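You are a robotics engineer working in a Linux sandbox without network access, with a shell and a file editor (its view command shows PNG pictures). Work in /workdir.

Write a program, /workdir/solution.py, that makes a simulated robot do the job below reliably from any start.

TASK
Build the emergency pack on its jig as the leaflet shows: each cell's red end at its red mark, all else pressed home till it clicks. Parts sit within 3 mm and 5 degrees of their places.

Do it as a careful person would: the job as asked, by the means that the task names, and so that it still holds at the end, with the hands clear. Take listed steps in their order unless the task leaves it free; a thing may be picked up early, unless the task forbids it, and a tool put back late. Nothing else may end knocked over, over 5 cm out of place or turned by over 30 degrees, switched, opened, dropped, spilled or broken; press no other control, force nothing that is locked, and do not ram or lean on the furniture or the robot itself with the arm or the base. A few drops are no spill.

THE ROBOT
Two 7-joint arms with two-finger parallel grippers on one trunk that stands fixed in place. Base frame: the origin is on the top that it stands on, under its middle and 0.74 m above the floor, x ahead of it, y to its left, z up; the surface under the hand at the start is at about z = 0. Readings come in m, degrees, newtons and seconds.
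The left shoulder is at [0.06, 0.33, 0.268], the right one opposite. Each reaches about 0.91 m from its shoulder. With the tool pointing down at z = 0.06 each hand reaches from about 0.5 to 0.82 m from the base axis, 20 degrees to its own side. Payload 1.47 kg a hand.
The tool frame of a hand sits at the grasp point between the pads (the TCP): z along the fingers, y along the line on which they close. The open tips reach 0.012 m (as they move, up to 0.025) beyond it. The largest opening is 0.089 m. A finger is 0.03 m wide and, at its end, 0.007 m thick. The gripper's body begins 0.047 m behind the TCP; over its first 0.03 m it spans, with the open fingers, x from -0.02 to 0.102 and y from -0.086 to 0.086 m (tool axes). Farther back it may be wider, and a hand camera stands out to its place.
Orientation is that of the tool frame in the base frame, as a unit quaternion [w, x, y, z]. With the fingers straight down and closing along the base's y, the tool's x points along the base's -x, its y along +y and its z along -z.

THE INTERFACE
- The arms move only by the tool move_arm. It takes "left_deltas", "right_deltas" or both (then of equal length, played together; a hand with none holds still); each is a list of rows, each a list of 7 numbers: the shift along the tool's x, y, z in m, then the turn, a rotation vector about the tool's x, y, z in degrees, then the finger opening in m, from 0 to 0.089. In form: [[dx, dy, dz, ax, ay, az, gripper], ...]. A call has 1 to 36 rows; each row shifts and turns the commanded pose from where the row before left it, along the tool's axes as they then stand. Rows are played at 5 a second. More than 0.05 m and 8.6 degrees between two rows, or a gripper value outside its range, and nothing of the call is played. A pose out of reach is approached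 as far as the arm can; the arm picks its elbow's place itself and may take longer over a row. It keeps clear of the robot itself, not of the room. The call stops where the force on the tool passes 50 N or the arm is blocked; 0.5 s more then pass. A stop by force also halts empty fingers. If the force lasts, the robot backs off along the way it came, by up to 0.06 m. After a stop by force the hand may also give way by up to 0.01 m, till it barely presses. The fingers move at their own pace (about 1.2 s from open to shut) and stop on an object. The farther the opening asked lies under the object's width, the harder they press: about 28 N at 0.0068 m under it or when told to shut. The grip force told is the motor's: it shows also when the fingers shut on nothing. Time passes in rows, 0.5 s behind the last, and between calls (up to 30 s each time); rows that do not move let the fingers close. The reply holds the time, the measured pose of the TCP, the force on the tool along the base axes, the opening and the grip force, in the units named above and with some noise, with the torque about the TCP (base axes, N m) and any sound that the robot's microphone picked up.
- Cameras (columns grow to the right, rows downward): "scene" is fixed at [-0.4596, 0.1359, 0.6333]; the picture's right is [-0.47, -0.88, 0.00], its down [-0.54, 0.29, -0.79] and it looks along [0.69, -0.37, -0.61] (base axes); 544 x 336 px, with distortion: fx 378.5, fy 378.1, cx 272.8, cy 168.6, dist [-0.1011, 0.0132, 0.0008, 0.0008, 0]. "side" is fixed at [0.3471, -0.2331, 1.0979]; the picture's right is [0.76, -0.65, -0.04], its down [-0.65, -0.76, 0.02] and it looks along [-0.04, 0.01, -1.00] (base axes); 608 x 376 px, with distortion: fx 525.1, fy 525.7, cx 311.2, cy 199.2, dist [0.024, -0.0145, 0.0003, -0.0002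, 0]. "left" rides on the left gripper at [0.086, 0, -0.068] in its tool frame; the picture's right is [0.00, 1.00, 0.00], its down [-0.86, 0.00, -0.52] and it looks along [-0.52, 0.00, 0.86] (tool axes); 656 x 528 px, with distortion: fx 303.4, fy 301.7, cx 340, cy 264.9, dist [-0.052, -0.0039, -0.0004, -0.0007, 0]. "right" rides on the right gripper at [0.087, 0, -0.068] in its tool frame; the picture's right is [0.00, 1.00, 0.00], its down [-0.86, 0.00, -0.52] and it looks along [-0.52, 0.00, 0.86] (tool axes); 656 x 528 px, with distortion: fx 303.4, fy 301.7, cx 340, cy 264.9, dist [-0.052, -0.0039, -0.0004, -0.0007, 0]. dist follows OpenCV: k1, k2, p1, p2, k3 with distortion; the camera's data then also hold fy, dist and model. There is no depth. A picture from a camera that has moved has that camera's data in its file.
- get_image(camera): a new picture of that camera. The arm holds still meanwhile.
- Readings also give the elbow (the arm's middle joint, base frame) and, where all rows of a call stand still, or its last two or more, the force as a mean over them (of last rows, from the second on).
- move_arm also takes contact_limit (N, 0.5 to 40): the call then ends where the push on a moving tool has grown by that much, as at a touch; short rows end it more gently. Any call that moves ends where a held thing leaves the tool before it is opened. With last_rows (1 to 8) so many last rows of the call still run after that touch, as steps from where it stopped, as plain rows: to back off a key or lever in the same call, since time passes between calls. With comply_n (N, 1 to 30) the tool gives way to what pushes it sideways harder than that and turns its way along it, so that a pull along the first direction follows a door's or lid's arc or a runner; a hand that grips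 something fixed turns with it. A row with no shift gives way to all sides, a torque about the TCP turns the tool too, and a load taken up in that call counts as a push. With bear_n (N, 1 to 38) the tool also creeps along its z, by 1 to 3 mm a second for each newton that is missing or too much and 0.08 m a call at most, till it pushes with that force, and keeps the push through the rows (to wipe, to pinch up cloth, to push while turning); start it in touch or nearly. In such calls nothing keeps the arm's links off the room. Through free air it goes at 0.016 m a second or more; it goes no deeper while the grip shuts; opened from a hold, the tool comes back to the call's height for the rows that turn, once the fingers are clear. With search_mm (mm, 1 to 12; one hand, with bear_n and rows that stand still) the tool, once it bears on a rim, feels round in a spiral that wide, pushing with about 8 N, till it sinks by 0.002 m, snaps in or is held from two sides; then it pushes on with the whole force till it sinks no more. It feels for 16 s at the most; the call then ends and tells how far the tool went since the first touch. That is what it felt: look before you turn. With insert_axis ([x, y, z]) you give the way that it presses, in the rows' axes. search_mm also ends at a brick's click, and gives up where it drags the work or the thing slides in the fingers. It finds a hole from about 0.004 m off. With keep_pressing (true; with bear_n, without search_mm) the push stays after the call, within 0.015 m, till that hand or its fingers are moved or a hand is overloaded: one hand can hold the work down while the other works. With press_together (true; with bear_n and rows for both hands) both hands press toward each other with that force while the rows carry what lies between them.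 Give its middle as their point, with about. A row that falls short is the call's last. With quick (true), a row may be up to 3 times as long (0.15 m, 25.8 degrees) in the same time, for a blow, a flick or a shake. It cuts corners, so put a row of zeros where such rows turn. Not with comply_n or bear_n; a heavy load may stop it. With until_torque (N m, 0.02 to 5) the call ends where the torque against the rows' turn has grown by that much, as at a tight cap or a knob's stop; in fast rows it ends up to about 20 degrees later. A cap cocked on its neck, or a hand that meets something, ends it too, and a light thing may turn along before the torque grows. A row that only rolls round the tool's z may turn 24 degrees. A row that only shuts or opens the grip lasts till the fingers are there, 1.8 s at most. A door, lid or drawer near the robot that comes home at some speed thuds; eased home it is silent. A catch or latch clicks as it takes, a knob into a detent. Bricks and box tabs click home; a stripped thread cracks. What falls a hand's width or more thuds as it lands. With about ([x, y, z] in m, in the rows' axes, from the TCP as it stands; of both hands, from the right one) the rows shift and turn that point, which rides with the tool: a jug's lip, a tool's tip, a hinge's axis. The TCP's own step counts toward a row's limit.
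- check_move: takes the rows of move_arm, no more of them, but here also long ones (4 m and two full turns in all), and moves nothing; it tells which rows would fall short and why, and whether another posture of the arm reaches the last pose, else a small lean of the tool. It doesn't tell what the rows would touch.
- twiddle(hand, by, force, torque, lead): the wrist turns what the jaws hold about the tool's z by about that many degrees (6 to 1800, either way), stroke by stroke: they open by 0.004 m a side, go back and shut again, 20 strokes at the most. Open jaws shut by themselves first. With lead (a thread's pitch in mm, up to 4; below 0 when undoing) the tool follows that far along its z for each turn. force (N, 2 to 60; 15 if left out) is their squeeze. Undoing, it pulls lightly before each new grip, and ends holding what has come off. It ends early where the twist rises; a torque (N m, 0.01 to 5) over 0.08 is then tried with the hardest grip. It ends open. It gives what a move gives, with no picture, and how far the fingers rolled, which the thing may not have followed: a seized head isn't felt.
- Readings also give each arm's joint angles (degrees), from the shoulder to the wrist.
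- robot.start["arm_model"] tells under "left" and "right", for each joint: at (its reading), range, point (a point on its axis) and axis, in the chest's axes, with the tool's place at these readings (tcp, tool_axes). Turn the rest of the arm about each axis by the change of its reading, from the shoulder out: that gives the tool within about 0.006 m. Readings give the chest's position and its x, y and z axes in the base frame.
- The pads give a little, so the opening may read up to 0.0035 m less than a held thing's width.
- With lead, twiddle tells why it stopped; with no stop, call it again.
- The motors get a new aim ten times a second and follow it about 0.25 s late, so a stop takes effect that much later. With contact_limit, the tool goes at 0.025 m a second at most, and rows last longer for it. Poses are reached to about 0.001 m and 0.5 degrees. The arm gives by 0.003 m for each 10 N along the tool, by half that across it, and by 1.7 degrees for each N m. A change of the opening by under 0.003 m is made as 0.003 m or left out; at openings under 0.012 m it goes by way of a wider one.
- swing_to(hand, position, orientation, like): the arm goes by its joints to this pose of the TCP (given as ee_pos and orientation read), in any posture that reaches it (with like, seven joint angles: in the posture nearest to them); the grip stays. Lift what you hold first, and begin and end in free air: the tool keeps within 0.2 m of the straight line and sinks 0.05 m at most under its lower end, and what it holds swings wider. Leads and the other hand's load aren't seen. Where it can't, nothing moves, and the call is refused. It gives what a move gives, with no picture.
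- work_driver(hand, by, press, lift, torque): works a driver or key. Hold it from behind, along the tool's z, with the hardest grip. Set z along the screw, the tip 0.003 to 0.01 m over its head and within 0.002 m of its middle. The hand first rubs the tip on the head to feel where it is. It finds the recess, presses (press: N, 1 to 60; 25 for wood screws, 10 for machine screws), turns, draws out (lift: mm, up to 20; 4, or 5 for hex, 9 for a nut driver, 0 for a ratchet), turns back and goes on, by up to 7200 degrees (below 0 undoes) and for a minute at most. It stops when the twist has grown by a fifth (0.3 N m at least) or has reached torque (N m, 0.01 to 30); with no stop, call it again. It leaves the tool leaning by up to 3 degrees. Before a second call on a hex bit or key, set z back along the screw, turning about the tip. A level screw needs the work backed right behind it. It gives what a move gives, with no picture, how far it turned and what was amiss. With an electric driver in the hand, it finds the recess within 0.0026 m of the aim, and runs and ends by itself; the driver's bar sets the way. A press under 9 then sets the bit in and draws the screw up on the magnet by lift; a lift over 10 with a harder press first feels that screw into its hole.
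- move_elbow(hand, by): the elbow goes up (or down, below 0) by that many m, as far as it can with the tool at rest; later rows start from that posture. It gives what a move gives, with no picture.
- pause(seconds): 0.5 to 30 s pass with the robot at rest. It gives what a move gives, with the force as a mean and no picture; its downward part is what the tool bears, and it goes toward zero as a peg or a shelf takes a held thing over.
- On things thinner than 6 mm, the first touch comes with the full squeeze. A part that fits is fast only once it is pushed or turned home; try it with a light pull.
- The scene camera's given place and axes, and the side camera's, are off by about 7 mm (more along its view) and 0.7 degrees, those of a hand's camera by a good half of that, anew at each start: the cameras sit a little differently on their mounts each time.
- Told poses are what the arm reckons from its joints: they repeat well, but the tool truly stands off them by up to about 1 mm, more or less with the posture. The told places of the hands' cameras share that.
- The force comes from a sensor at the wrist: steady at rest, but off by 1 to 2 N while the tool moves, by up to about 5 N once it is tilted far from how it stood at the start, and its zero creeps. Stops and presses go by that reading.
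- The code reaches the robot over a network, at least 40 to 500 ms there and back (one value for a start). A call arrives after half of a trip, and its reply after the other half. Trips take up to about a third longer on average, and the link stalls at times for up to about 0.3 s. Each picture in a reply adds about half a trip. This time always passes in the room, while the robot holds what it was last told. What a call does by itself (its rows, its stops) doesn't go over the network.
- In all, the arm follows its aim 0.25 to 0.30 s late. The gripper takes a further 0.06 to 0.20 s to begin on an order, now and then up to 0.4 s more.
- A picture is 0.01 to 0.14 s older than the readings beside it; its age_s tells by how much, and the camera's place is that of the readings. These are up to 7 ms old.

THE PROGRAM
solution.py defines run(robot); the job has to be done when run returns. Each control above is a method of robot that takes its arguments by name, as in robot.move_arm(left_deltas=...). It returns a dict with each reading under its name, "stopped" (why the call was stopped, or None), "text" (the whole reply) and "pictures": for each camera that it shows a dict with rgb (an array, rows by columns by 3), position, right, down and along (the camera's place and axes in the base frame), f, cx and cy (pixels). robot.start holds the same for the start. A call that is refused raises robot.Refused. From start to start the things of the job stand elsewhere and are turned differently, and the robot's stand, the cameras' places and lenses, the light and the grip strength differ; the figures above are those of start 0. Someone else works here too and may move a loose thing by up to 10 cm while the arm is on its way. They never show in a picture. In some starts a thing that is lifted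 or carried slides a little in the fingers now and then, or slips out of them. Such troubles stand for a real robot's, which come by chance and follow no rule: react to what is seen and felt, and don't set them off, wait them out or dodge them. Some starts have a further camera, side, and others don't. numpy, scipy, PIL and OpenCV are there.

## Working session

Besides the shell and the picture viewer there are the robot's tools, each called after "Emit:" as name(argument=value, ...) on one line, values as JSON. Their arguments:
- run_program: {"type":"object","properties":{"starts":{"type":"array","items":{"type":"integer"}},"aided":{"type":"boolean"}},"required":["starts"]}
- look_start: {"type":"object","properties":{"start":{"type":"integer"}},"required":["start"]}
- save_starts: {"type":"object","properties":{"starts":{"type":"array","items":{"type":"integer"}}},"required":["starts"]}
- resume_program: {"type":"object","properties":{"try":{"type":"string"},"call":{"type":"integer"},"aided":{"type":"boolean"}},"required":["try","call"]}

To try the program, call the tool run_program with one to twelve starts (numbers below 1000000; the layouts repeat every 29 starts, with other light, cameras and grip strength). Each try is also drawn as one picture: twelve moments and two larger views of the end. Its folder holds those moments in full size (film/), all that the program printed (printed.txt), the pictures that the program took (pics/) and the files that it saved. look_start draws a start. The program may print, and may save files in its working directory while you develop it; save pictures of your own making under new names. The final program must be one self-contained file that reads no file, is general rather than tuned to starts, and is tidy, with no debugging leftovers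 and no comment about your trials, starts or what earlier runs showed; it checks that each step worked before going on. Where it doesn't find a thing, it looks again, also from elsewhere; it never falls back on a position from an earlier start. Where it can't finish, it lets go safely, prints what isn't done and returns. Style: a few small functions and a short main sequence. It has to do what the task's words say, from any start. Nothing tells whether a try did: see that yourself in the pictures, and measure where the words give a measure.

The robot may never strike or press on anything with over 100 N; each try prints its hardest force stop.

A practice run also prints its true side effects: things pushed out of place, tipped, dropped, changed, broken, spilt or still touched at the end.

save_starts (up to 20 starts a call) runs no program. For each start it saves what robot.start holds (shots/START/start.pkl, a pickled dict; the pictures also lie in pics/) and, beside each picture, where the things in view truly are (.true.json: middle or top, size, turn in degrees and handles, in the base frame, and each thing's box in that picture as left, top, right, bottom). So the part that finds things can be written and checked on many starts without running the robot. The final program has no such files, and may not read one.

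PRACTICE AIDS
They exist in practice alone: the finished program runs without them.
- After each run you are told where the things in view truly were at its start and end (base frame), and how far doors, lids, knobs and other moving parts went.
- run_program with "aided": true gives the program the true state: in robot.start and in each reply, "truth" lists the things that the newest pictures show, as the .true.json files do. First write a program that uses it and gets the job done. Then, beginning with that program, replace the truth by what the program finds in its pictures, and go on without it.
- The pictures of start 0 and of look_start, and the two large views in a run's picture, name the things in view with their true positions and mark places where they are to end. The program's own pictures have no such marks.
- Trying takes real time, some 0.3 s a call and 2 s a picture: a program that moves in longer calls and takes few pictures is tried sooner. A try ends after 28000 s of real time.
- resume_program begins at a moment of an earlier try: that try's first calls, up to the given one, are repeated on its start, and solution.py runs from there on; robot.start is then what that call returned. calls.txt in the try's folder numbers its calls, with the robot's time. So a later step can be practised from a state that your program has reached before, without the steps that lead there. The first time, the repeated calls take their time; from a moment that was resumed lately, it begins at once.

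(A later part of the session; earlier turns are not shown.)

```bash
cd /workdir; for r in runs/064_start233 runs/064_start204; do echo == $r; grep -n "heard\|TOPTEST\|stopped" $r/log.txt | head -60; done; wc -l src/*
```

```text
== runs/064_start233
39:[84]     l 15 [-0.03  0.02 14.6 ] {'contact_limit': 3} z 37.52 e [-0.   0.1 -1.9] F [ 0.1 -0.1  1.8] w 52.4 27.7 stopped in row 15 (left hand): touch
43:[87]     l 8 [-0.01 -0.    0.4 ] {'bear_n': 30} z 36.32 e [-0.8  0.3 -0.2] F [-1.   0.1  3.1] w 52.4 27.5 stopped in row 3 (left hand): the force on the tool passed its limit at 50 N (the readings are from after the stop); the commanded pose is now the measured one
57:[100]     l 17 [ 0.   0.  16.6] {'contact_limit': 3} z 49.73 e [ 0.6 -0.7 -4.3] F [-0.4 -0.4  0.7] w 0.0 21.9 stopped in row 15 (left hand): touch
66:[108]     l 21 [-0.16  0.06 40.03] {'contact_limit': 3} z 49.82 e [  0.6  -0.3 -16.6] F [-0.2 -0.2  1.1] w 0.0 21.9 stopped in row 14 (left hand): touch
67:[108] TOPTEST case (10, 0)
77:[119]     l 21 [-0.15  0.08 40.04] {'contact_limit': 3} z 46.73 e [  0.5  -0.5 -13.6] F [-0.2  0.   0.4] w 0.0 20.5 stopped in row 16 (left hand): touch
78:[119] TOPTEST case (-60, 0)
106:[147]     l 12 [ 0.02  0.   11.5 ] {'contact_limit': 3} z 48.73 e [-0.3  0.3 -2.3] F [-0.3 -0.1  0.3] w 19.9 28.1 stopped in row 12 (left hand): touch
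123:[163]     l 14 [-0.   0.  13.5] {'contact_limit': 3} z 59.13 e [-0.3  0.5 -4.9] F [-0.7 -0.1  0.7] w 0.0 22.8 stopped in row 11 (left hand): touch
132:[171]     l 21 [ 0.15 -0.07 40.04] {'contact_limit': 3} z 59.23 e [-0.4  0.2 -5. ] F [-0.4 -0.1  0.7] w 0.0 22.2 stopped in row 21 (left hand): touch
133:[171] TOPTEST board (29, 0)
143:[183]     l 21 [-0.09 -0.15 40.04] {'contact_limit': 3} z 46.63 e [ 0.1  0.3 -9.6] F [-0.4 -0.2  1.1] w 0.0 23.1 stopped in row 18 (left hand): touch
144:[183] TOPTEST board (-24, 0)
154:[194]     l 21 [-0.07 -0.15 40.04] {'contact_limit': 3} z 51.43 e [  0.1   0.4 -14.4] F [-0.7 -0.2  1.4] w 0.0 23.0 stopped in row 16 (left hand): touch
155:[194] TOPTEST board (10, 0)
182:[222]     l 19 [ 0.02 -0.06 18.  ] {'contact_limit': 3} z 47.32 e [-0.4 -0.2 -3. ] F [ 0.2 -0.5  0.8] w 42.8 27.1 stopped in row 19 (left hand): touch
201:[238]     l 21 [-0.15  0.06 40.03] {'contact_limit': 3} z 61.73 e [ 0.6 -0.2 -5.6] F [-0.6 -0.3  0.9] w 0.0 22.6 stopped in row 20 (left hand): touch
202:[238] TOPTEST cell (0, 0)
== runs/064_start204
46:[85]     l 15 [ 0.02 -0.   14.6 ] {'contact_limit': 3} z 37.72 e [-0.1 -0.6 -2.1] F [-0.6  0.7 -0.1] w 52.5 27.2 stopped in row 15 (left hand): touch
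63:[101]     l 17 [-0.  -0.  16.6] {'contact_limit': 3} z 49.82 e [ 0.1 -0.9 -4.3] F [0.2 0.1 0.5] w 0.0 22.2 stopped in row 15 (left hand): touch
72:[109]     l 20 [ 0.24  0.1  39.91] {'contact_limit': 3} z 49.82 e [  0.3  -0.4 -16.6] F [0.  0.5 0.2] w 0.0 22.4 stopped in row 14 (left hand): touch
73:[109] TOPTEST case (10, 0)
83:[120]     l 20 [ 0.22  0.03 39.92] {'contact_limit': 3} z 46.92 e [  0.6   0.3 -13.7] F [0.2 0.6 0.2] w 0.0 20.3 stopped in row 15 (left hand): touch
84:[120] TOPTEST case (-60, 0)
111:[148]     l 12 [ 0.05  0.03 11.5 ] {'contact_limit': 3} z 48.91 e [-0.8  0.  -2.3] F [0.1 0.4 0.4] w 20.0 28.0 stopped in row 12 (left hand): touch
130:[164]     l 20 [-0.23 -0.08 39.92] {'contact_limit': 3} z 59.41 e [-0.6 -0.  -5.1] F [0.  0.7 0.2] w 0.0 22.2 stopped in row 19 (left hand): touch
131:[164] TOPTEST board (29, 0)
141:[176]     l 20 [-0.03  0.22 39.92] {'contact_limit': 3} z 46.72 e [ 0.4  0.6 -9.6] F [-0.1  0.1  0.1] w 0.0 22.2 stopped in row 17 (left hand): touch
142:[176] TOPTEST board (-24, 0)
152:[187]     l 20 [-0.06  0.23 39.92] {'contact_limit': 3} z 51.62 e [  0.1  -0.2 -14.5] F [0.3 0.2 0.9] w 0.0 22.5 stopped in row 15 (left hand): touch
153:[187] TOPTEST board (10, 0)
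160:[194]     l 8 [ 0.   -0.08  0.39] {'bear_n': 20} z 48.71 e [-3.  -2.6 -0.3] F [-0.1  0.7 -0.5] w 0.0 22.7 stopped in row 3 (left hand): the force on the tool passed its limit at 76 N (the readings are from after the stop); the commanded pose is now the measured one
179:[214]     l 19 [ 0.06 -0.07 18.  ] {'contact_limit': 3} z 47.21 e [ 0.1  0.  -3.8] F [ 0.2 -0.1 -0.1] w 42.9 27.0 stopped in row 18 (left hand): touch
197:[230]     l 21 [ 0. -0. 20.] {'contact_limit': 3} z 61.51 e [ 0.5  0.1 -5.4] F [-0.2  0.1  0.2] w 0.0 22.2 stopped in row 17 (left hand): touch
206:[238]     l 20 [ 0.24  0.12 39.91] {'contact_limit': 3} z 61.01 e [-0.4 -0.3 -4.8] F [ 0.   0.1 -0.1] w 0.0 22.2 stopped in row 20 (left hand): touch
207:[238] TOPTEST cell (0, 0)
    85 src/a_geom.py
   110 src/b1_shape.py
   232 src/b2_see.py
   149 src/b3_parts.py
   263 src/b4_find.py
   167 src/c_kin.py
   263 src/d_arm.py
   406 src/e_bench.py
   181 src/f_plan.py
   325 src/g_work.py
  2181 total
```

```bash
cd /workdir; cat src/d_arm.py src/g_work.py
```

```text
# ---------------------------------------------------------------- the arms

OPEN = .089
SLACK = .012  # how much wider than a part the fingers are opened
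GROWTH = np.reshape([.03, .04, .015], (3, 1, 1))  # the clearance gained per radian from a swing's ends, by group


class Arm:
    """One arm with its gripper and camera. While it holds a thing, held is that thing's pose in the tool frame.

    The camera sits off its mount by correction, and the joints stand off their readings by errors.
    """

    def __init__(self, robot, name, bench):
        self.robot, self.name, self.bench = robot, name, bench
        self.chain = Chain(robot.start['arm_model'][name], np.array(robot.start['chest position']))
        self.opening, self.rest, self.correction, self.errors = OPEN, None, np.eye(4), np.zeros(7)
        self.load = self.held = self.holding = None
        self.trail, self.refused, self.stops = [], [], 0
        self.read(robot.start)
        self.aim = self.pose
        self.mount = inverse(self.pose) @ Picture(robot.start['pictures'][name]).camera

    def true(self, pose, q):
        """Where the tool truly is when it is told to be at a pose, in a posture."""
        true, told = self.chain.forward([q + self.errors, q])[0]
        return true @ inverse(told) @ pose

    def read(self, reply):
        w, x, y, z = reply[self.name + '_orientation']
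        told, self.q = shift(*reply[self.name + '_ee_pos']), np.radians(reply[self.name + '_joint angles'])
        told[:3, :3] = Rotation.from_quat([x, y, z, w]).as_matrix()
        self.pose = self.true(told, self.q)
        self.width, self.squeeze = reply[self.name + '_opening'], reply[self.name + '_grasp_force']
        self.force = np.array(reply[self.name + '_ft_force'])  #dev
        self.bench.clicked |= any(sound in str(reply.get('heard')) for sound in ('snap', 'click'))
        return reply

    def check_load(self):
        if self.load and (self.width < self.holding[0] - 4 * MM or self.squeeze < .2 * self.holding[1]):
            thing, self.load = self.load, None
            thing.pose, thing.stray = self.pose @ self.held, True
            thing.pose[2, 3] = .01
            self.bench.loose.append(thing)
            raise Trouble(f'the {thing.kind.name} slipped out of the fingers')

    def above(self, tool):
        return self.pose[2, 3] - tool[2, 3]

    @property
    def other(self):
        return next(arm for arm in self.bench.arms if arm is not self)

    @property
    def parked(self):
        return abs(self.q - self.rest).max() < .3

    @property
    def carried(self):
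        """Points round the held thing, in the tool frame."""
        return moved(self.held, self.load.kind.shape.frame(count=7)) if self.load else np.zeros((0, 3))

    def picture(self):
        picture = Picture(self.robot.get_image(camera=self.name)['pictures'][self.name])
        self.pose = self.true(picture.camera @ inverse(self.mount), self.q)
        picture.camera = self.pose @ self.mount @ self.correction
        self.bench.dress(picture, self)
        log_picture(self, picture)  #dev
        return picture

    def balls(self, q, opening, points=np.zeros((0, 3))):
        """The hand, with further points in its frame, and the links as balls in the base frame, for each posture."""
        T, places, axes = self.chain.forward(q)
        hand = np.r_[hand_balls(opening), np.c_[points, np.zeros(len(points))]]
        centres = hand[:, :3] @ T[:, :3, :3].transpose(0, 2, 1) + T[:, None, :3, 3]
        hand = np.concatenate([centres, np.broadcast_to(hand[:, 3:], centres.shape[:2] + (1,))], 2)
        return hand, arm_balls(places, axes)

    def blocks(self, q):
        """The arm in a posture as obstacles."""
        balls = np.concatenate(self.balls(q, self.opening), 1)[0]
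        return [block(shift(*ball[:3]), (0, 0, 0), ball[3] + .022) for ball in balls if ball[3] > .014]

    def obstacles(self):
        """What a moving arm has to keep clear of, in groups."""
        things = [thing.block() for thing in self.bench.things]
        return [CLUTTER], things, self.bench.fixed + self.other.blocks(self.other.q)

    def rooms(self, q, groups, opening, points=np.zeros((0, 3))):
        """The clearance of postures from each group of obstacles and from the upper arm; the links need less."""
        hand, links = self.balls(q, opening, points)
        own = (np.linalg.norm(hand[:, :, None, :3] - links[:, None, :5, :3], axis=3) - hand[:, :, 3:] - .05).min((1, 2))
        return np.min([(own, clearance(hand, each), 2.5 * clearance(links[:, 4:], each, .016)) for each in groups], 1)

    def room(self, q, blocks, opening):
        return self.rooms(q, [blocks], opening)[0]

    def costs(self, poses, opening, things, lift=0., margin=0.):
        """Postures this high over tool poses, and how awkward each pose is: infinitely, if it cannot be taken.

        After failures the costs are shuffled a little, so that the next attempt goes another way.
        """
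        low, ok = self.chain.solve(poses)
        q, cost = low.copy(), np.full(len(low), np.inf)
        if lift and ok.any():
            q[ok], ok[ok.copy()] = self.chain.solve([self.bench.over(T, lift) for T in np.asarray(poses)[ok]], low[ok])
        if ok.any():
            blocks = self.bench.fixed + self.other.blocks(self.other.rest)
            fixed = np.min([self.room(each[ok], blocks, opening) for each in ([low, q] if lift else [q])], 0)
            pieces = [piece for thing in things for piece in thing.pieces()]
            near = np.min([self.room(low[ok], pieces, width) for width in (opening, max(0, opening - SLACK))], 0)
            tight = 1.5 * np.maximum(0, 1 - fixed / .04) ** 2 + 2.5 * np.maximum(0, 1 - near / .005) ** 2
            free = (fixed > .006) & (np.minimum(near, self.room(low[ok], [TOP], opening)) > margin)
            cost[ok] = np.where(free, self.chain.strain(low[ok]) + tight, np.inf)
        for posture in self.refused:
            cost += 5 * (abs(q - posture)[:, :6].max(1) < .2)
        luck = np.random.default_rng(self.bench.failures).random(len(q)) * min(self.bench.failures, 3) / 2
        return q, cost + luck + .3 * self.parked

    def folded(self, ends):
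        """Postures between two ends with the hand raised and pointing down, ever more at random."""
        random = np.random.default_rng(self.bench.failures)
        fold = np.radians([-15, 125 - 150 * (self.carried[:, 2].max(initial=.04) - .04)])  # higher with a hanging load
        for spread in np.linspace(0, 1, 100):
            q = ends[0] + (ends[1] - ends[0]) * random.choice([0, 1, random.random()], 7)
            shoulder, elbow = fold + spread * random.uniform(-.6, .6, 2)
            yield np.array([np.clip(q[0] + q[2] + spread * random.uniform(-.9, .9), -3, 3), shoulder, 0, elbow, 0,
                            np.pi - elbow - shoulder, q[6]])

    def waypoints(self, ends):
        """Postures for a swing to go by: drawn back from either end, then folded. A load is kept low if it can be."""
        tools, distances = self.chain.forward(ends)[0], (.02, .05, .08, .12) if self.load else (.05, .12, .25)
        for far, (q, T) in itertools.product(distances, zip(ends, tools)):
            outward = np.r_[T[:2, 3] - self.chain.foot, .1]
            ways = np.array([(0, 0, 1), -T[:3, 2], outward / np.linalg.norm(outward)])
            yield from itertools.compress(*self.chain.solve([shift(*way * far) @ T for way in ways], q))
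        folded = np.array(list(self.folded(ends)))
        if self.load:
            lowered = self.chain.forward(folded[::3])[0]
            lowered[:, 2, 3] = tools[:, 2, 3].max() + .03
            yield from itertools.compress(*self.chain.solve(lowered, folded[::3]))
        yield from folded

    def route(self, goal):
        """Postures that lead to the goal posture through free air, if need be back the way the arm came; or None."""
        return self.search(goal, []) or self.trail and self.search(goal, self.trail[:-13:-1]) or None

    def search(self, goal, back):
        """Grows paths from the goal and from here, given the postures of a way back, until two of them meet."""
        ends, groups, points = np.array([self.q, goal]), self.obstacles(), self.carried
        least = self.rooms(ends, groups, self.opening, points)[:, None] - .003

        def advance(a, b):
            q = np.linspace(a, b, int(abs(b - a).max() / .025) + 2)
            wanted = np.minimum(.025, (least + GROWTH * abs(q[:, None] - ends).max(2)).min(2))
            free = (self.rooms(q, groups, self.opening, points) > wanted).all(0)
            return b if free.all() else q[max(0, free.argmin() - 6)]

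        def grow(tree, q):
            path = min(tree, key=lambda path: np.linalg.norm((path[-1] - q)[:6]) + .05 * len(path))
            path = [*path, advance(path[-1], q)]
            if abs(path[-1] - path[-2]).max() > .05:
                tree.append(path)
            return path

        def shortened(path):
            skip = next((i for i in range(len(path) - 1, 1, -1) if advance(path[0], path[i]) is path[i]), 1)
            return [path[skip], *shortened(path[skip:])] if len(path) > 1 else []

        trees = [[ends[0], *back[:count]] for count in range(len(back) + 1)], [[ends[1]]]
        for q in itertools.chain([goal], self.waypoints(ends)):
            for side in (1, -1):
                path = grow(trees[::side][0], q)
                rest = grow(trees[::side][1], path[-1])
                if rest[-1] is path[-1]:
                    return shortened((path + rest[-2::-1])[::side])
        return None

    def swing(self, goal):
        """Goes by the joints to a posture, once the other arm is out of the way."""
        if goal is not self.rest:
            self.other.park()
        path = self.route(goal)
        if path is None:
            raise Trouble(f'the {self.name} arm has no free way')
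        for station in path:
            self.trail.append(self.q)
            for q in np.linspace(self.q, station, int(abs(station - self.q)[0] / 1.1) + 2)[1:]:
                if abs(q - self.q).max() > .002:
                    self.swing_once(q)

    def swing_once(self, q):
        T = self.chain.forward(q)[0][0]
        x, y, z, w = Rotation.from_matrix(T[:3, :3]).as_quat().tolist()
        try:
            reply = self.read(self.robot.swing_to(hand=self.name, position=T[:3, 3].tolist(), orientation=[w, x, y, z],
                                                  like=np.degrees(q).tolist()))
        except self.robot.Refused as refusal:
            log('REFUSED', refusal, np.degrees(self.q), np.degrees(q))  #dev
            if abs(q - self.q).max() < .25:
                self.refused.append(q)
                raise Trouble(f'the {self.name} arm was refused: {refusal}')
            self.swing_once((self.q + q) / 2)
            return self.swing_once(q)
        self.aim = self.pose if reply['stopped'] else self.true(T, self.q)
        log_swing(self, q, reply)  #dev
        self.check_load()
        if reply['stopped']:
            self.refused.append(q)
            self.stops += 1
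            raise (Trouble if self.stops < 3 else Failure)(f'the {self.name} arm was stopped: {reply["stopped"]}')

    def park(self):
        if not self.parked:
            self.swing(self.rest)

    def play(self, rows, **options):
        reply = self.read(self.robot.move_arm(**{self.name + '_deltas': rows}, **options))
        for row in rows:
            self.aim = self.aim @ shift(*row[:3]) @ turn(*row[3:6])
        log_move(self, rows, options, reply)  #dev
        if reply['stopped'] or 'bear_n' in options or 'out of reach' in reply['text']:
            self.aim = self.pose
        self.check_load()
        return reply

    def line(self, goal, step=.015, **options):
        """Goes straight to a pose, in rows of about this length."""
        far, angle = gap(self.aim, goal)
        count = min(36, int(max(far / step, angle / 4)) + 1)
        twist = rotation_vector(inverse(self.aim) @ goal) / count
        way = (goal[:3, 3] - self.aim[:3, 3]) / count
        return self.play([[*((self.aim @ turn(*twist * i))[:3, :3].T @ way).tolist(), *twist.tolist(), self.opening]
                          for i in range(count)], **options)

    def rise(self, height, **options):
        return self.line(self.bench.over(self.aim, height), **options)

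    def stay(self, rows=1, **options):
        return self.play([[0, 0, 0, 0, 0, 0, self.opening]] * rows, **options)

    def bear(self, force, rows=8, **options):
        """Presses straight down with a force, giving way sideways."""
        axis = -self.pose[2, :3]
        return self.play([[*(axis * .05 * MM).tolist(), 0, 0, 0, self.opening]] * rows, bear_n=force, comply_n=2,
                         insert_axis=axis.tolist(), **options)

    def grip(self, opening):
        if opening != self.opening:
            self.opening = float(opening)
            self.stay()

    def prepare_grip(self, opening):
        """Sets the opening of the empty hand, after drawing it back if the fingers have no room for that."""
        if opening != self.opening:
            groups, widths = self.obstacles(), np.linspace(self.opening, opening, 4)
            for q in itertools.chain([self.q], self.waypoints([self.q, self.q])):
                if min(self.rooms(q, groups, width).min() for width in widths) > .005:
                    self.swing(q)
                    break
            self.grip(opening)


# ---------------------------------------------------------------- taking and putting

def hover(arm, tool, height):
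    """Swings to this height over a tool pose."""
    q, cost = arm.costs([tool], arm.opening, [], height, -1)
    if cost[0] == np.inf or arm.room(q, [TOP], arm.opening)[0] < .01:
        raise Trouble(f'the {arm.name} arm cannot reach the place')
    arm.swing(q[0])


def approach(bench, thing, plan):
    """Brings the open fingers just over a thing, checking in a picture that it is still there."""
    arm, thing.pose = plan.arm, plan.pose
    arm.prepare_grip(plan.width + SLACK)
    hover(arm, thing.pose @ plan.grasp, LIFT)
    thing.sure = False
    for _ in range(3):
        before, picture = thing.pose, arm.picture()
        pose, support = settle(thing, [picture], (10, 5, 3, 2), (3, 3, 0, 0, 0, 8 * (len(thing.kind.twins) < 12)))
        log('over', thing.kind.name, np.multiply(gap(before, pose), (1e3, 1)), support, presence(picture, thing, pose))  #dev
        if (support - .15 if thing.kind.small else presence(picture, thing, pose)) < .25 * .75 ** bench.failures:
            raise Trouble(f'the {thing.kind.name} is no longer where it was seen')
        thing.pose = pose
        arm.line(bench.over(pose @ plan.grasp, LIFT - .012))
        if gap(before, pose)[0] < 2.5 * MM:
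            break
    log_truth(bench, thing)  #dev


def take(bench, thing, plan):
    """Takes a thing as planned and lifts it."""
    arm = plan.arm
    approach(bench, thing, plan)
    arm.line(thing.pose @ plan.grasp, .004, contact_limit=6)
    if gap(arm.pose, thing.pose @ plan.grasp)[0] > 2.5 * MM:
        raise Trouble(f'the fingers met something on the way to the {thing.kind.name}')
    arm.grip(0)
    if not (.006 if plan.purpose in ('move', 'turn') else plan.width - 4.5 * MM) < arm.width < 1.14 * plan.width:
        arm.grip(plan.width + SLACK)
        raise Trouble(f'the fingers did not close on the {thing.kind.name}')
    arm.load, arm.held, arm.holding = thing, inverse(arm.pose) @ thing.pose, (arm.width, arm.squeeze)
    bench.loose.remove(thing)
    bench.bare |= bench.footprint(thing)
    arm.rise(LIFT)


def release(arm, tool, slack=.01):
    """Lets go of the held thing. The hand springs aside then, so it returns to the tool pose before it rises."""
    thing, arm.load = arm.load, None
    thing.pose = arm.pose @ arm.held
    arm.grip(min(arm.width + slack, OPEN))
    arm.aim = arm.pose
    if abs((inverse(tool) @ arm.pose)[1, 3]) > slack / 8:
        arm.line(raised(tool, MM))
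    arm.rise(LIFT)
    return thing


def put(bench, arm, goal):
    """Sets the held thing down on the bench."""
    tool = goal @ inverse(arm.held)
    hover(arm, tool, LIFT)
    if not arm.line(raised(tool, 3 * MM), .004, contact_limit=6)['stopped']:
        arm.line(raised(tool, -2 * MM), .0007, contact_limit=4)
    thing = release(arm, arm.pose)
    thing.sure = not thing.stray
    bench.loose.append(thing)


def clear_hands(bench):
    """Brings the hands up into free air, and puts what they hold back where it was taken."""
    for arm in bench.arms:
        if arm.pose[2, 3] < .09:
            arm.rise(.1 - arm.pose[2, 3], contact_limit=15)
        if arm.load:
            put(bench, arm, arm.load.pose)


# ---------------------------------------------------------------- seating

PLAY = 2.2 * MM  # a part that is this close above its seat has entered it


def measure_hold(arm, picture):
    """How the held thing sits in the fingers; it may have slid along them or, more rarely, turned between them."""
    tool, around = inverse(arm.mount @ arm.correction), shift(z=tip_reach(arm.width) - .006)

    def fit(slide, sigma, reaches, doubt):
        def held(x):
            return around @ nudge(x) @ shift(z=slide * MM) @ inverse(around) @ arm.held

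        x, support = adjust([(picture, arm.load)], lambda x: [tool @ held(x)], sigma, reaches)
        return support - doubt - .15 * min(abs(x[0]), 1.2), held(x)

    fits = [fit(slide, (.5, .5, .6, 0, 0, .5), (6, 3, 2), .012 * abs(slide) + .08 * (slide < 0))
            for slide in np.arange(-7.5, 11 if arm.load.kind.small else 18, 2.5)]
    merit, pose = max(*fits, fit(0, (4, .5, 4, .3, 6, .5), (24, 12, 6, 3, 2), .22), key=lambda fit: fit[0])
    log('hold', (inverse(around) @ pose @ inverse(arm.held) @ around)[:3, 3] * 1e3, rotation_vector(pose @ inverse(arm.held)), merit)  #dev
    if merit < .05 or not arm.load.kind.small and presence(picture, arm.load, arm.pose @ pose) < .12:
        raise Trouble(f'the {arm.load.kind.name} is not in the fingers as it should be')
    return pose


def measure_seat(bench, pictures, step):
    """Where a step's seat is, going by the edges of the jig in the pictures."""
    jig, support = settle(bench.jig, pictures, (6, 3, 2), (.7, .7, .6, .15, .15, .3))
    log('parent', np.r_[(inverse(bench.jig.pose) @ jig)[:3, 3] * 1e3, rotation_vector(inverse(bench.jig.pose) @ jig), [0] * 6], support)  #dev
    return jig @ inverse(bench.jig.pose) @ bench.seat(step) if support > .4 else bench.seat(step)


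def line_up(bench, arm, step):
    """Brings the held part just over its seat; returns the pose of the tool with the part home."""
    tool, pictures = bench.seat(step) @ inverse(arm.held), []
    top = max(thing.corners[:, 2].max() for thing in (bench.jig, *bench.seated))
    height = top + .018 - bench.seat(step)[2, 3]
    hover(arm, tool, height)
    for _ in range(3):
        pictures.append(arm.picture())
        before, arm.held = tool, measure_hold(arm, pictures[-1])
        tool = measure_seat(bench, pictures, step) @ inverse(arm.held)
        arm.line(raised(tool, height))
        if np.less(gap(before, tool), (2.5 * MM, 2)).all():
            break
    arm.line(raised(tool, step.kind.entry + 3 * MM), .004, contact_limit=5)
    log('aim', (inverse(tool) @ arm.pose)[:3, 3] * 1e3, rotation_vector(inverse(tool) @ arm.pose))  #dev
    return tool


def press(arm, tool, forces):
    """Presses harder and harder until there is a click, or the tool is past where the part would be home."""
    for force in forces:
        if not arm.bench.clicked and arm.above(tool) > -2 * MM:
            arm.bear(force)
            log('press', force, (inverse(tool) @ arm.pose)[:3, 3] * 1e3, rotation_vector(inverse(tool) @ arm.pose))  #dev


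def enter(arm, tool, kind):
    """Goes down with the held part and, if it lands on a rim, feels for its seat; False if something is in the way."""
    firm = kind.clicks and not kind.let_go
    rim = kind.inside if not firm else -PLAY if kind.socket else PLAY
    arm.line(raised(tool, kind.let_go or -2 * MM), .001, contact_limit=3)
    touch = arm.pose
    log('touch', (inverse(tool) @ arm.pose)[:3, 3] * 1e3)  #dev
    if arm.above(tool) > kind.entry + 4.5 * MM:
        return False
    if arm.above(tool) > rim:
        press(arm, tool, (10, 17) if firm else (9,))
    if not arm.bench.clicked and arm.above(touch) > -1.5 * MM and arm.above(tool) > rim:
        arm.bear(2)
        arm.stay(4, bear_n=12 if firm else 9, search_mm=4, insert_axis=(-arm.pose[2, :3]).tolist())
        log('search', (inverse(tool) @ arm.pose)[:3, 3] * 1e3, rotation_vector(inverse(tool) @ arm.pose))  #dev
        aside = (arm.pose - tool)[:2, 3]
        arm.line(shift(*aside * max(0, 1 - MM / np.linalg.norm(aside)), arm.above(tool)) @ tool)
    return True


def push_home(arm, tool, kind):
    """Presses the held part in and eases off, or holds it where it is to be let go; returns the tool's pose there."""
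    if kind.let_go and not arm.bench.clicked:
        while arm.above(tool) < kind.let_go - .7 * MM and arm.aim[2, 3] < tool[2, 3] + .012:
            arm.rise(kind.let_go - arm.above(tool))
        return arm.pose
    press(arm, tool, (17, 24, 30, 36) if kind.clicks else ())
    arm.bear(18)
    log('home', (inverse(tool) @ arm.pose)[:3, 3] * 1e3, rotation_vector(inverse(tool) @ arm.pose))  #dev
    home = arm.pose
    arm.bear(2)
    return home


def height_left(arm, tool):
    """How far the held part still is above its seat; it may have slid up between the fingers."""
    if arm.bench.clicked:
        return 0.
    if arm.load.kind.let_go:
        return arm.above(tool)
    seat = tool @ arm.held
    arm.held = measure_hold(arm, arm.picture())
    log('engaged', (arm.pose @ arm.held - seat)[:3, 3] * 1e3)  #dev
    return (arm.pose @ arm.held - seat)[2, 3]


def press_on_top(bench, thing):
    """Presses a part home with the shut fingertips; returns the arm, and whether the top is felt at its height."""
    kind, ways = thing.kind, np.array(list(itertools.product((0, 180), (0, -8, 8, -16, 16))))
    tools = [thing.pose @ pinch(kind.hold, kind.facing + side, pitch, kind.shape.high[2], 0) for side, pitch in ways]

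    def extra(arm):
        return abs(ways[:, 1]) / 5 + [gap(arm.pose, tool)[1] / 180 for tool in tools] + arm.parked

    for plan in sorted(best_grasps('press', bench, thing, tools, 0, extra), key=lambda plan: plan.cost):
        arm, top = plan.arm, thing.pose @ plan.grasp
        arm.prepare_grip(0)
        hover(arm, top, LIFT - .01)
        arm.line(raised(top, kind.entry + 3 * MM), .004, contact_limit=5)
        arm.line(raised(top, -4 * MM), .001, contact_limit=3)
        log('top touch', (inverse(top) @ arm.pose)[:3, 3] * 1e3)  #dev
        if arm.above(top) < kind.entry + 3 * MM:
            arm.bear(11)
            press(arm, top, (20, 26, 32, 38) if kind.clicks else ())
            arm.bear(20)
        height = arm.above(top)
        log('top height', height * 1e3)  #dev
        arm.bear(2)
        arm.rise(LIFT)
        arm.prepare_grip(kind.width + SLACK)
        return arm, -3 * MM < height < 1.7 * MM
    raise Trouble(f'no hand can press on the {kind.name}')


def sits_well(bench, picture, thing, parent):
    """Whether a picture shows a part down in its place."""
    views = [(picture, each) for each in {bench.jig: 0, parent: 0, thing: 0}]
    around = shift(*thing.middle)

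    def pose(each, x):
        return around @ nudge(x) @ nudge(x[6:] * (each is thing)) @ inverse(around) @ each.pose

    x, _ = adjust(views, lambda x: [inverse(picture.camera) @ pose(each, x) for _, each in views],
                  (.7, .7, .6, .15, .15, .3, .4, .4, 3, 2, 2, 1), (10, 5, 3, 2))
    log('sits', x[:6], x[6:], presence(picture, thing, pose(thing, x)))  #dev
    level = x[8] < (4 if bench.clicked else 2.5) and np.linalg.norm(x[9:]) < 5
    return level and presence(picture, thing, pose(thing, x)) > .25


def is_home(bench, thing, parent, arm):
    """Whether a part gives two signs out of three: its click, its look from above, its height to the touch."""
    if arm and (bench.clicked or not thing.kind.clicks) and sits_well(bench, arm.picture(), thing, parent):
        return True
    arm, felt = press_on_top(bench, thing)
    signs = [felt, bench.clicked or not thing.kind.clicks]
    return all(signs) or any(signs) and sits_well(bench, arm.picture(), thing, parent)


def confirm(bench, step, arm=None):
    """Counts the part in a step's seat as fitted if it is home, and as astray if it is not."""
    thing = Thing(step.kind, bench.seat(step))
    bench.seated.append(thing)
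    with contextlib.suppress(Trouble):
        if is_home(bench, thing, bench.parent(step), arm):
            return
    thing.stray = True
    bench.loose.append(bench.seated.pop())
    raise Trouble(f'the {step.kind.name} is not home')


def seat_part(bench, arm, step):
    """Puts the held part into its seat, presses it home and checks it."""
    bench.clicked = False
    for _ in range(3):
        tool = line_up(bench, arm, step)
        if enter(arm, tool, step.kind):
            home = push_home(arm, tool, step.kind)
            height = height_left(arm, tool)
            if height < step.kind.inside:
                release(arm, home, .003 if max(height, 0) < step.kind.let_go / 2 else .01)
                return confirm(bench, step, arm if height < 1.2 * MM else None)
        arm.rise(.015)
    raise Trouble(f'the {step.kind.name} did not go into its seat')


def fell_in(thing, seat):
    """Whether a part lies so far in its seat that it only needs pressing."""
    corners = thing.kind.shape.corners
    offsets = [abs(moved(thing.pose @ twin, corners) - moved(seat, corners)).max(0) for twin in thing.kind.twins]
    return np.less(offsets, (3 * MM, 3 * MM, thing.kind.inside)).all(1).any()


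# ---------------------------------------------------------------- the job

def fit_part(bench, step):
    """Finds the part for a step and seats it, standing it up or moving it first where that is needed."""
    bench.failures, bench.clicked, seat = 0, False, bench.seat(step)
    for _ in range(16):
        try:
            clear_hands(bench)
            thing = bench.find(step)
            if fell_in(thing, seat):
                bench.loose.remove(thing)
                return confirm(bench, step)
            plan = choose_plan(bench, thing, seat)
            log_plan(bench, thing, plan)  #dev
            take(bench, thing, plan)
            if plan.purpose == 'seat':
                return seat_part(bench, plan.arm, step)
            put(bench, plan.arm, plan.goal)
            thing.stray = plan.purpose == 'turn'
        except Trouble as trouble:
            print(f'Trying again: {trouble}.')
            bench.failures += 1
            log_failure(bench, trouble)  #dev
    raise Trouble(f'the {step.kind.name} could not be fitted')


def prepare(bench):
    bench.find_jig()
    bench.make_room()
    bench.calibrate()
    bench.survey()


def withdraw(bench):
    """Leaves the hands empty and clear of the work."""
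    with contextlib.suppress(Failure, bench.robot.Refused):
        clear_hands(bench)
    for arm in bench.arms:
        with contextlib.suppress(Failure, bench.robot.Refused):
            if arm.load:
                arm.rise(-arm.pose[2, 3], step=.004, contact_limit=5)
                release(arm, arm.pose)
            if arm.rest is not None:
                arm.park()


def run(robot):
    bench = Bench(robot)
    try:
        prepare(bench)
        for step in STEPS[len(bench.seated):]:
            log_state(bench)  #dev
            fit_part(bench, step)
        print('The pack is built.')
    except (Failure, robot.Refused) as failure:
        print(f'Stopped: {failure}. Not fitted:', ', '.join(step.kind.name for step in STEPS[len(bench.seated):]))
    withdraw(bench)
```

```bash
cd /workdir; grep -n "heard" dev/*.py | head; grep -c "snap" runs/064_start233/log.txt runs/064_start204/log.txt; sed -n 36,82p runs/064_start233/log.txt | cut -c1-170; cat src/b3_parts.py
```

```text
runs/064_start233/log.txt:0
runs/064_start204/log.txt:0
[82]     l 1 [-0.46  0.31  0.09]  z 64.93 e [0.3 0.4 0.3] F [-0.5 -0.3 -0.3] w 52.4 27.0 
[83]     l 4 [-0.03  0.02 15.  ] {'contact_limit': 5} z 50.43 e [ 0.2  0.6 -0.2] F [-0.3  0.  -0.6] w 52.4 27.2 
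[83] aim [  0.19   0.57 -12.76] [ 0.17  0.15 -0.08]
[84]     l 15 [-0.03  0.02 14.6 ] {'contact_limit': 3} z 37.52 e [-0.   0.1 -1.9] F [ 0.1 -0.1  1.8] w 52.4 27.7 stopped in row 15 (left hand): touch
[84] touch [-0.02  0.09  0.14]
[85]     l 8 [-0.   0.   0.4] {'bear_n': 17} z 37.12 e [ 0.3 -0.2  0. ] F [-0.8  0.2 13.2] w 52.4 27.1 
[86]     l 8 [-0.   0.   0.4] {'bear_n': 24} z 36.52 e [-0.2 -0.1  0.2] F [-3.1  1.  25.3] w 52.4 27.4 
[87]     l 8 [-0.01 -0.    0.4 ] {'bear_n': 30} z 36.32 e [-0.8  0.3 -0.2] F [-1.   0.1  3.1] w 52.4 27.5 stopped in row 3 (left hand): the force on the tool passed its l
[88]     l 8 [-0.01 -0.    0.4 ] {'bear_n': 35} z 36.02 e [ 1.1 -0.7 -0.1] F [-1.2  0.8 33. ] w 52.4 27.8 
[89]     l 8 [-0.   0.   0.4] {'bear_n': 38} z 35.82 e [-0.2 -0.  -0.2] F [-1.6 -0.2 37.7] w 52.4 27.5 
[90]     l 8 [-0.  -0.   0.4] {'bear_n': 38} z 35.82 e [ 0.2  0.  -0.4] F [ 0.  -1.1 38.2] w 52.4 27.6 
[91]     l 8 [-0.  -0.   0.4] {'bear_n': 18} z 37.32 e [-0.9 -0.4 -1.9] F [ 2.5 -0.8 18.3] w 52.4 27.6 
[91] home [-0.5  -1.03  0.34] [-2.66 -0.3  -0.  ]
[92]     l 8 [ 0.   -0.02  0.4 ] {'bear_n': 2} z 38.91 e [ 0.1 -1.4 -2.1] F [ 3.1 -2.1  1.7] w 52.4 28.1 
[93] hold [-0.11 -0.05 -1.9 ] [ 0.    0.   -0.06] 0.72
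[93] engaged [-0.12  1.2   3.58]
[94]     l 1 [0. 0. 0.]  z 38.81 e [ 0.  -0.   0.1] F [-0.4 -0.3  0.2] w 62.7 0.0 
[95]     l 1 [-0.12  1.45  0.65]  z 37.02 e [-1.7  2.4  1.4] F [-0.5 -0.2  0.1] w 62.7 0.2 
[96]     l 3 [ -0.13  -0.   -36.  ]  z 72.23 e [-0.9  2.4  2.2] F [-0.5 -0.4  0. ] w 62.7 0.0 
[97]     l 1 [0. 0. 0.]  z 71.93 e [-0.9  2.4  2.5] F [-0.7 -0.4  0.2] w 0.0 14.9 
[99]     l 4 [-0.16  0.06 13.43] {'contact_limit': 5} z 61.33 e [ 0.2 -0.5  0.7] F [-0.7 -0.4  0.2] w 0.0 15.3 
[100]     l 17 [ 0.   0.  16.6] {'contact_limit': 3} z 49.73 e [ 0.6 -0.7 -4.3] F [-0.4 -0.4  0.7] w 0.0 21.9 stopped in row 15 (left hand): touch
[100] top touch [ 0.62 -0.66 -0.25]
[101]     l 8 [-0.  -0.   0.4] {'bear_n': 11} z 49.53 e [ 0.4 -0.5 -0.2] F [-1.1  0.4 11.5] w 0.0 21.8 
[102]     l 8 [-0.   0.   0.4] {'bear_n': 20} z 49.33 e [-0.2  0.2 -0.2] F [-1.7  1.  20.3] w 0.0 21.8 
[102] top height -0.15
[103]     l 8 [-0.01  0.    0.4 ] {'bear_n': 2} z 49.73 e [-3.6  2.7 -0.9] F [-0.9 -0.4  3. ] w 0.0 22.3 
[104]     l 3 [  0.26  -0.   -36.  ]  z 85.54 e [-0.4  0.7  0.2] F [-0.3  0.   0.2] w 0.0 15.2 
[105]     l 1 [0. 0. 0.]  z 85.04 e [-0.2  0.6  0.7] F [-0.2 -0.3  0.3] w 64.1 0.1 
[106]     l 1 [0. 0. 0.]  z 85.04 e [-0.2  0.6  0.7] F [-0.1 -0.3  0.2] w 0.0 20.5 
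[108]     l 21 [-0.16  0.06 40.03] {'contact_limit': 3} z 49.82 e [  0.6  -0.3 -16.6] F [-0.2 -0.2  1.1] w 0.0 21.9 stopped in row 14 (left hand): touch
[108] TOPTEST case (10, 0)
[109]     l 8 [0.  0.  0.4] {'bear_n': 10} z 49.53 e [ 0.7 -0.8 -0.1] F [-0.5  0.1  9.3] w 0.0 22.0 
[110]     l 8 [-0.   0.   0.4] {'bear_n': 20} z 49.23 e [-0.3 -0.  -0.1] F [-1.3  1.8 20.4] w 0.0 21.4 
[111]     l 8 [-0.01  0.    0.4 ] {'bear_n': 28} z 49.13 e [-0.5  0.2 -0.3] F [-1.9  2.4 27.5] w 0.0 21.9 
[112]     l 8 [-0.02  0.    0.4 ] {'bear_n': 34} z 48.23 e [-1.3 -0.   0.4] F [-1.   2.  33.7] w 0.0 21.9 
[113]     l 8 [-0.03  0.01  0.4 ] {'bear_n': 38} z 47.83 e [-0.9  0.2 -0.1] F [ 0.4  0.5 35.8] w 0.0 22.0 
[114]     l 8 [-0.05  0.01  0.4 ] {'bear_n': 38} z 47.23 e [-1.2  0.1  0. ] F [-1.1  2.6 38.6] w 0.0 21.6 
[115]     l 8 [-0.07  0.01  0.39] {'bear_n': 20} z 47.04 e [-1.9  1.1 -0.6] F [ 2.3  0.1 19.4] w 0.0 21.6 
[116]     l 8 [-0.09  0.01  0.39] {'bear_n': 8} z 46.83 e [-1.2  1.6 -0.5] F [ 1.  -1.   8.2] w 0.0 22.1 
[117]     l 4 [  9.46   0.   -45.02]  z 88.65 e [-3.3  2.4  3.6] F [-0.5 -0.1  0.1] w 0.0 19.6 
[119]     l 21 [-0.15  0.08 40.04] {'contact_limit': 3} z 46.73 e [  0.5  -0.5 -13.6] F [-0.2  0.   0.4] w 0.0 20.5 stopped in row 16 (left hand): touch
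[119] TOPTEST case (-60, 0)
[120]     l 8 [ 0.  -0.   0.4] {'bear_n': 10} z 46.33 e [ 0.9 -1.  -0. ] F [-0.9  1.3 10.8] w 0.0 21.8 
[121]     l 8 [-0.   0.   0.4] {'bear_n': 20} z 46.03 e [ 0.3  0.  -0.1] F [-1.9  0.8 20.8] w 0.0 21.1 
[122]     l 8 [0.01 0.   0.4 ] {'bear_n': 28} z 45.93 e [ 0.4  0.  -0.3] F [-1.5 -0.6 27.6] w 0.0 22.2 
[123]     l 8 [0.01 0.   0.4 ] {'bear_n': 34} z 45.63 e [ 0.7 -0.2 -0.1] F [-0.4 -0.4 33.3] w 0.0 21.8 
# ---------------------------------------------------------------- the parts and their places

def resting(shape, *turns):
    """The poses in which a shape lies on the bench after these turns, its middle over the origin."""
    poses = [shift(*-moved(T, shape.middle)) @ T for T in turns]
    return [raised(T, -moved(T, shape.corners)[:, 2].min()) for T in poses]


class Kind:
    """A kind of thing. It is recognised by its mark colour, and looks the same after its twin turns.

    It is held over the point hold (x, y, lowest fingertip height), across width, with the camera facing along
    facing. It first meets its seat entry millimetres above it, and is past all rims below the height inside.
    A push fit clicks, the others drop in. One that is let go above its seat is then pressed on its top.
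    socket is the size of the hole in its bottom.
    """

    def __init__(self, name, mark, pieces, hold=(0, 0, 0), facing=0, width=0, entry=0, clicks=False, twins=(0,),
                 socket=None):
        self.name, self.mark, self.shape, self.socket = name, CODE[mark], Shape(*pieces), socket
        self.hold, self.facing, self.width, self.entry = np.multiply(hold, MM), facing, width * MM, entry * MM
        self.clicks, self.twins = clicks, [turn(z=angle) for angle in twins]
        self.inside = max(2.2, entry - 1.5 if clicks else .45 * entry) * MM
        self.small, self.let_go = self.shape.size.max() < .025, 0.
        falls = [turn(x=90), turn(y=90), turn(x=180)] if self.small else []
        self.rests = resting(self.shape, turn(), *falls)


def brick(name, colour, size, socket, hold, facing, *marks):
    body = box(colour, about(0, size[0]), about(0, size[1]), (0, size[2]), .7)
    return Kind(name, colour, [body, *marks], hold, facing, size[0 if facing else 1], 6.4, True, (0, 180), socket)


def knob(name, colour, stem):
    """A round head on a stem; after a fall it may also lean on both."""
    pieces = [drum(colour, 0, 0, (7.9, 3.8), (7.9, 11.7), (5.9, 13.8)),
              drum(colour, 0, 0, (stem - 1, 0), (stem, 1), (stem, 3.8))]
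    kind = Kind(name, colour, pieces, (0, 0, 4.5), 0, 16, 3.4, True, range(0, 360, 30))
    kind.rests = resting(kind.shape, *[turn(x=angle) for angle in (0, 90, heading((8.4 - stem, 3.8)), 180)])
    return kind


def hood(colour, half, closed):
    """The walls of the lid and of the cover, closed at one end."""
    return [box(colour, (-half, half), (-28.9, 28.9), (27.5, 29.9)),
            box(colour, (closed * (half - 2.5), closed * half), (-28.9, 28.9), (0, 29.9)),
            *[box(colour, (-half, half), (side * 26.5, side * 28.9), (0, 29.9)) for side in (-1, 1)]]


BAYS = ((34.25, 1), (68.5, -1), (102.75, 1))
JIG = Kind('jig', 'grey', [patch('grey', (-159.5, 159.5), (-49.5, 49.5), 8.7),
                           *[drum('yellow', x, 10, (3, 10), (3, 16.2), (1.2, 19.6)) for x in (-135, 135)]])
JIG.rests = [np.eye(4)]
LEAFLET = Kind('leaflet', 'grey', [patch('white', (-210, 210), (3, 305), 0)])
LEAN = turn(x=60)
CASE = Kind('case', 'red', [
    box('white', (-128, 128), (-29, 29), (0, 3.7)), box('white', (-142, 142), (1, 19), (0, 3.6)),
    *[box('white', (-125, 125), (23 * side, 26 * side), (1, 10.7)) for side in (-1, 1)],
    *[box('white', (122 * side, 125 * side), (-26, 26), (1, 10.7)) for side in (-1, 1)],
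    *[box('white', about(x + side, 2.5), (-16, 16), (1, 16)) for x, _ in BAYS for side in (-13.25, 13.25)],
    *[box('white', about(-111, 5.6), about(y, 9.6), (1, 10.3)) for y in (-11.75, 11.75)],
    *[patch('red', about(x, 16), about(14.8 * side, 10.2), 3.7) for x, side in BAYS]], (10, 0, 5), 0, 52, 9.6)
BOARD = Kind('board', 'yellow', [
    box('olive', (-53, 53), (-22, 22), (0, 1.6)),
    patch('orange', about(-42, 15.3), about(11.2, 20.4), 1.6), box('black', about(-42, 5.6), about(11.2, 11), (1, 7.6)),
    patch('lime', about(-42, 15.3), about(-11.2, 20.4), 1.6), box('black', about(-42, 5.6), about(-11.2, 8), (1, 7.6)),
    patch('blue', about(-5, 18.2), about(10.5, 18.4), 1.6), box('black', about(-5, 9.6), about(10.5, 8.3), (1, 7.6)),
    patch('red', about(-5, 20.2), about(-13, 13.1), 1.6), box('black', about(-5, 11), about(-13, 3.9), (1, 7.6)),
    *[box('yellow', (20, 38), (2.5 * side, 10 * side), (1.6, 18.5), .8) for side in (-1, 1)],
    box('black', (19.8, 38.2), (-3.45, 3.45), (1.6, 18.8)),
    *[drum('black', 46, y, (3.7, 1.6), (3.7, 10.4)) for y in (-4, -14)]], (25, 0, 8), 0, 20, 6.5)
FUSE = brick('fuse', 'red', (19, 11, 16), (11.5, 4.5), (0, 0, 6), 0, patch('white', (-4.5, 4.5), (-1.6, 1.6), 16))
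RELAY = brick('relay', 'blue', (17, 16, 16.7), (10, 9), (0, 9.5, 6), 90, patch('white', (-5.5, 5.5), (-4, 4), 16.7))
GREEN = brick('green terminal', 'lime', (13, 16, 16), (6, 8.5), (0, 2, 6), 90,
              *[spot('metal', 0, y, 2.1, 16) for y in (-3.7, 3.7)])
ORANGE = brick('orange terminal', 'orange', (13, 19, 16), (6, 11.5), (0, 4, 6), 90,
               *[spot('metal', 0, y, 2, 16) for y in (-6, 0, 6)])
CORD = brick('cord grip', 'black', (12, 18, 17), (6, 10), (0, 4, 10.5), 90)
CORD.let_go = 3.2 * MM  # any lower, the terminals leave the fingers no room to open
CELL = Kind('cell', 'yellow', [(colour, points[:, [1, 2, 0]] + (0, 0, 11.5)) for colour, points in (
    drum('yellow', 0, 0, (10.2, -21.2), (11.45, -20), (11.45, 11)), spot('metal', 0, 0, 5, 21.2),
    drum('red', 0, 0, (11.45, 11), (11.45, 20), (10.2, 21.2)))], (0, 0, 9), 0, 43, 13)
CELL.twins = [shift(z=.0115) @ turn(y=angle) @ shift(z=-.0115) for angle in (0, -15, 15, -30, 30)]
CELL.rests = [raised(CELL.rests[0], 3.5 * MM), CELL.rests[0]]
LID = Kind('lid', 'green', [*hood('white', 96, 1), patch('green', (-10, 90), (-23, 23), 29.9),
                            *[spot(colour, x, 0, 10.5, 29.9) for colour, x in (('red', -70), ('green', -35))],
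                            *[spot('white', x, 0, 8.3, 29.95) for x in (-70, -35)]], (5, 0, 10), 0, 58, 7, True)
SIGN = np.array([(x, y, z) for x, y in ((-14.1, -11.9), (14.1, -11.9), (0, 13.8)) for z in (29.9, 29.95)])
COVER = Kind('cover', 'yellow', [*hood('grey', 30, -1), ('yellow', SIGN)], (0, 0, 10), 0, 58, 7, True)
LENS, BUTTON = knob('lens', 'green', 3.9), knob('button', 'red', 4.6)

# How the large parts may come to lie after a fall.
UPSETS = {CASE: [turn(x=180)], BOARD: [turn(x=180) @ turn(y=10), turn(x=125), turn(x=-125)],
          LID: [turn(x=angle) for angle in (90, 180, 270)],
          COVER: [turn(x=angle) for angle in (90, 180, 270)] + [turn(y=90), turn(y=-90)]}

Step = collections.namedtuple('Step', 'kind parent seat')


def step(kind, parent, x, y, z, yaw=0):
    return Step(kind, parent, shift(x * MM, y * MM, z * MM) @ turn(z=yaw))


# The leaflet's steps: each part, what it goes on, and where. On the jig, x runs from the terminals to the cells.
STEPS = [step(CASE, JIG, 0, 0, 10), step(BOARD, CASE, -42, 0, 6),
         step(FUSE, BOARD, -5, -13, 1.6), step(RELAY, BOARD, -5, 10.5, 1.6),
         step(GREEN, BOARD, -42, -11.2, 1.6, 180), step(ORANGE, BOARD, -42, 11.2, 1.6),
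         step(CORD, CASE, -111, -11.75, 4, 180), step(CORD, CASE, -111, 11.75, 4),
         *[step(CELL, CASE, x, 0, 3.7, 90 - 90 * side) for x, side in BAYS],
         step(LID, CASE, 32, 0, 3.7), step(COVER, CASE, -98, 0, 3.7),
         step(LENS, LID, -35, 0, 26.5), step(BUTTON, LID, -70, 0, 26.5)]
KINDS = sorted({step.kind.name: step.kind for step in STEPS}.values(), key=lambda kind: -kind.shape.size.max())


class Thing:
    """A thing where it was last seen, from how far, and how well it matched.

    A sure one has been examined, and this way of lying matched best by lead. A stray one may lie on other things.
    """

    def __init__(self, kind, pose, distance=0., score=1.):
        self.kind, self.pose, self.distance, self.score = kind, pose, distance, score
        self.sure, self.lead, self.stray = False, 0., False

    @property
    def middle(self):
        return moved(self.pose, self.kind.shape.middle)

    @property
    def corners(self):
        return moved(self.pose, self.kind.shape.corners)

    @property
    def upright(self):
        return self.pose[2, 2] > .8

    @property
    def merit(self):
        return self.score - self.distance + .3 * self.sure + .3 * (not self.kind.small)

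    def block(self):
        return block(self.pose @ shift(*self.kind.shape.middle), self.kind.shape.size / 2)

    def pieces(self):
        """The thing as obstacles, piece by piece."""
        bounds = [(hull.min_bound, hull.max_bound) for hull in self.kind.shape.hulls]
        return [block(self.pose @ shift(*(low + high) / 2), (high - low) / 2) for low, high in bounds]
```

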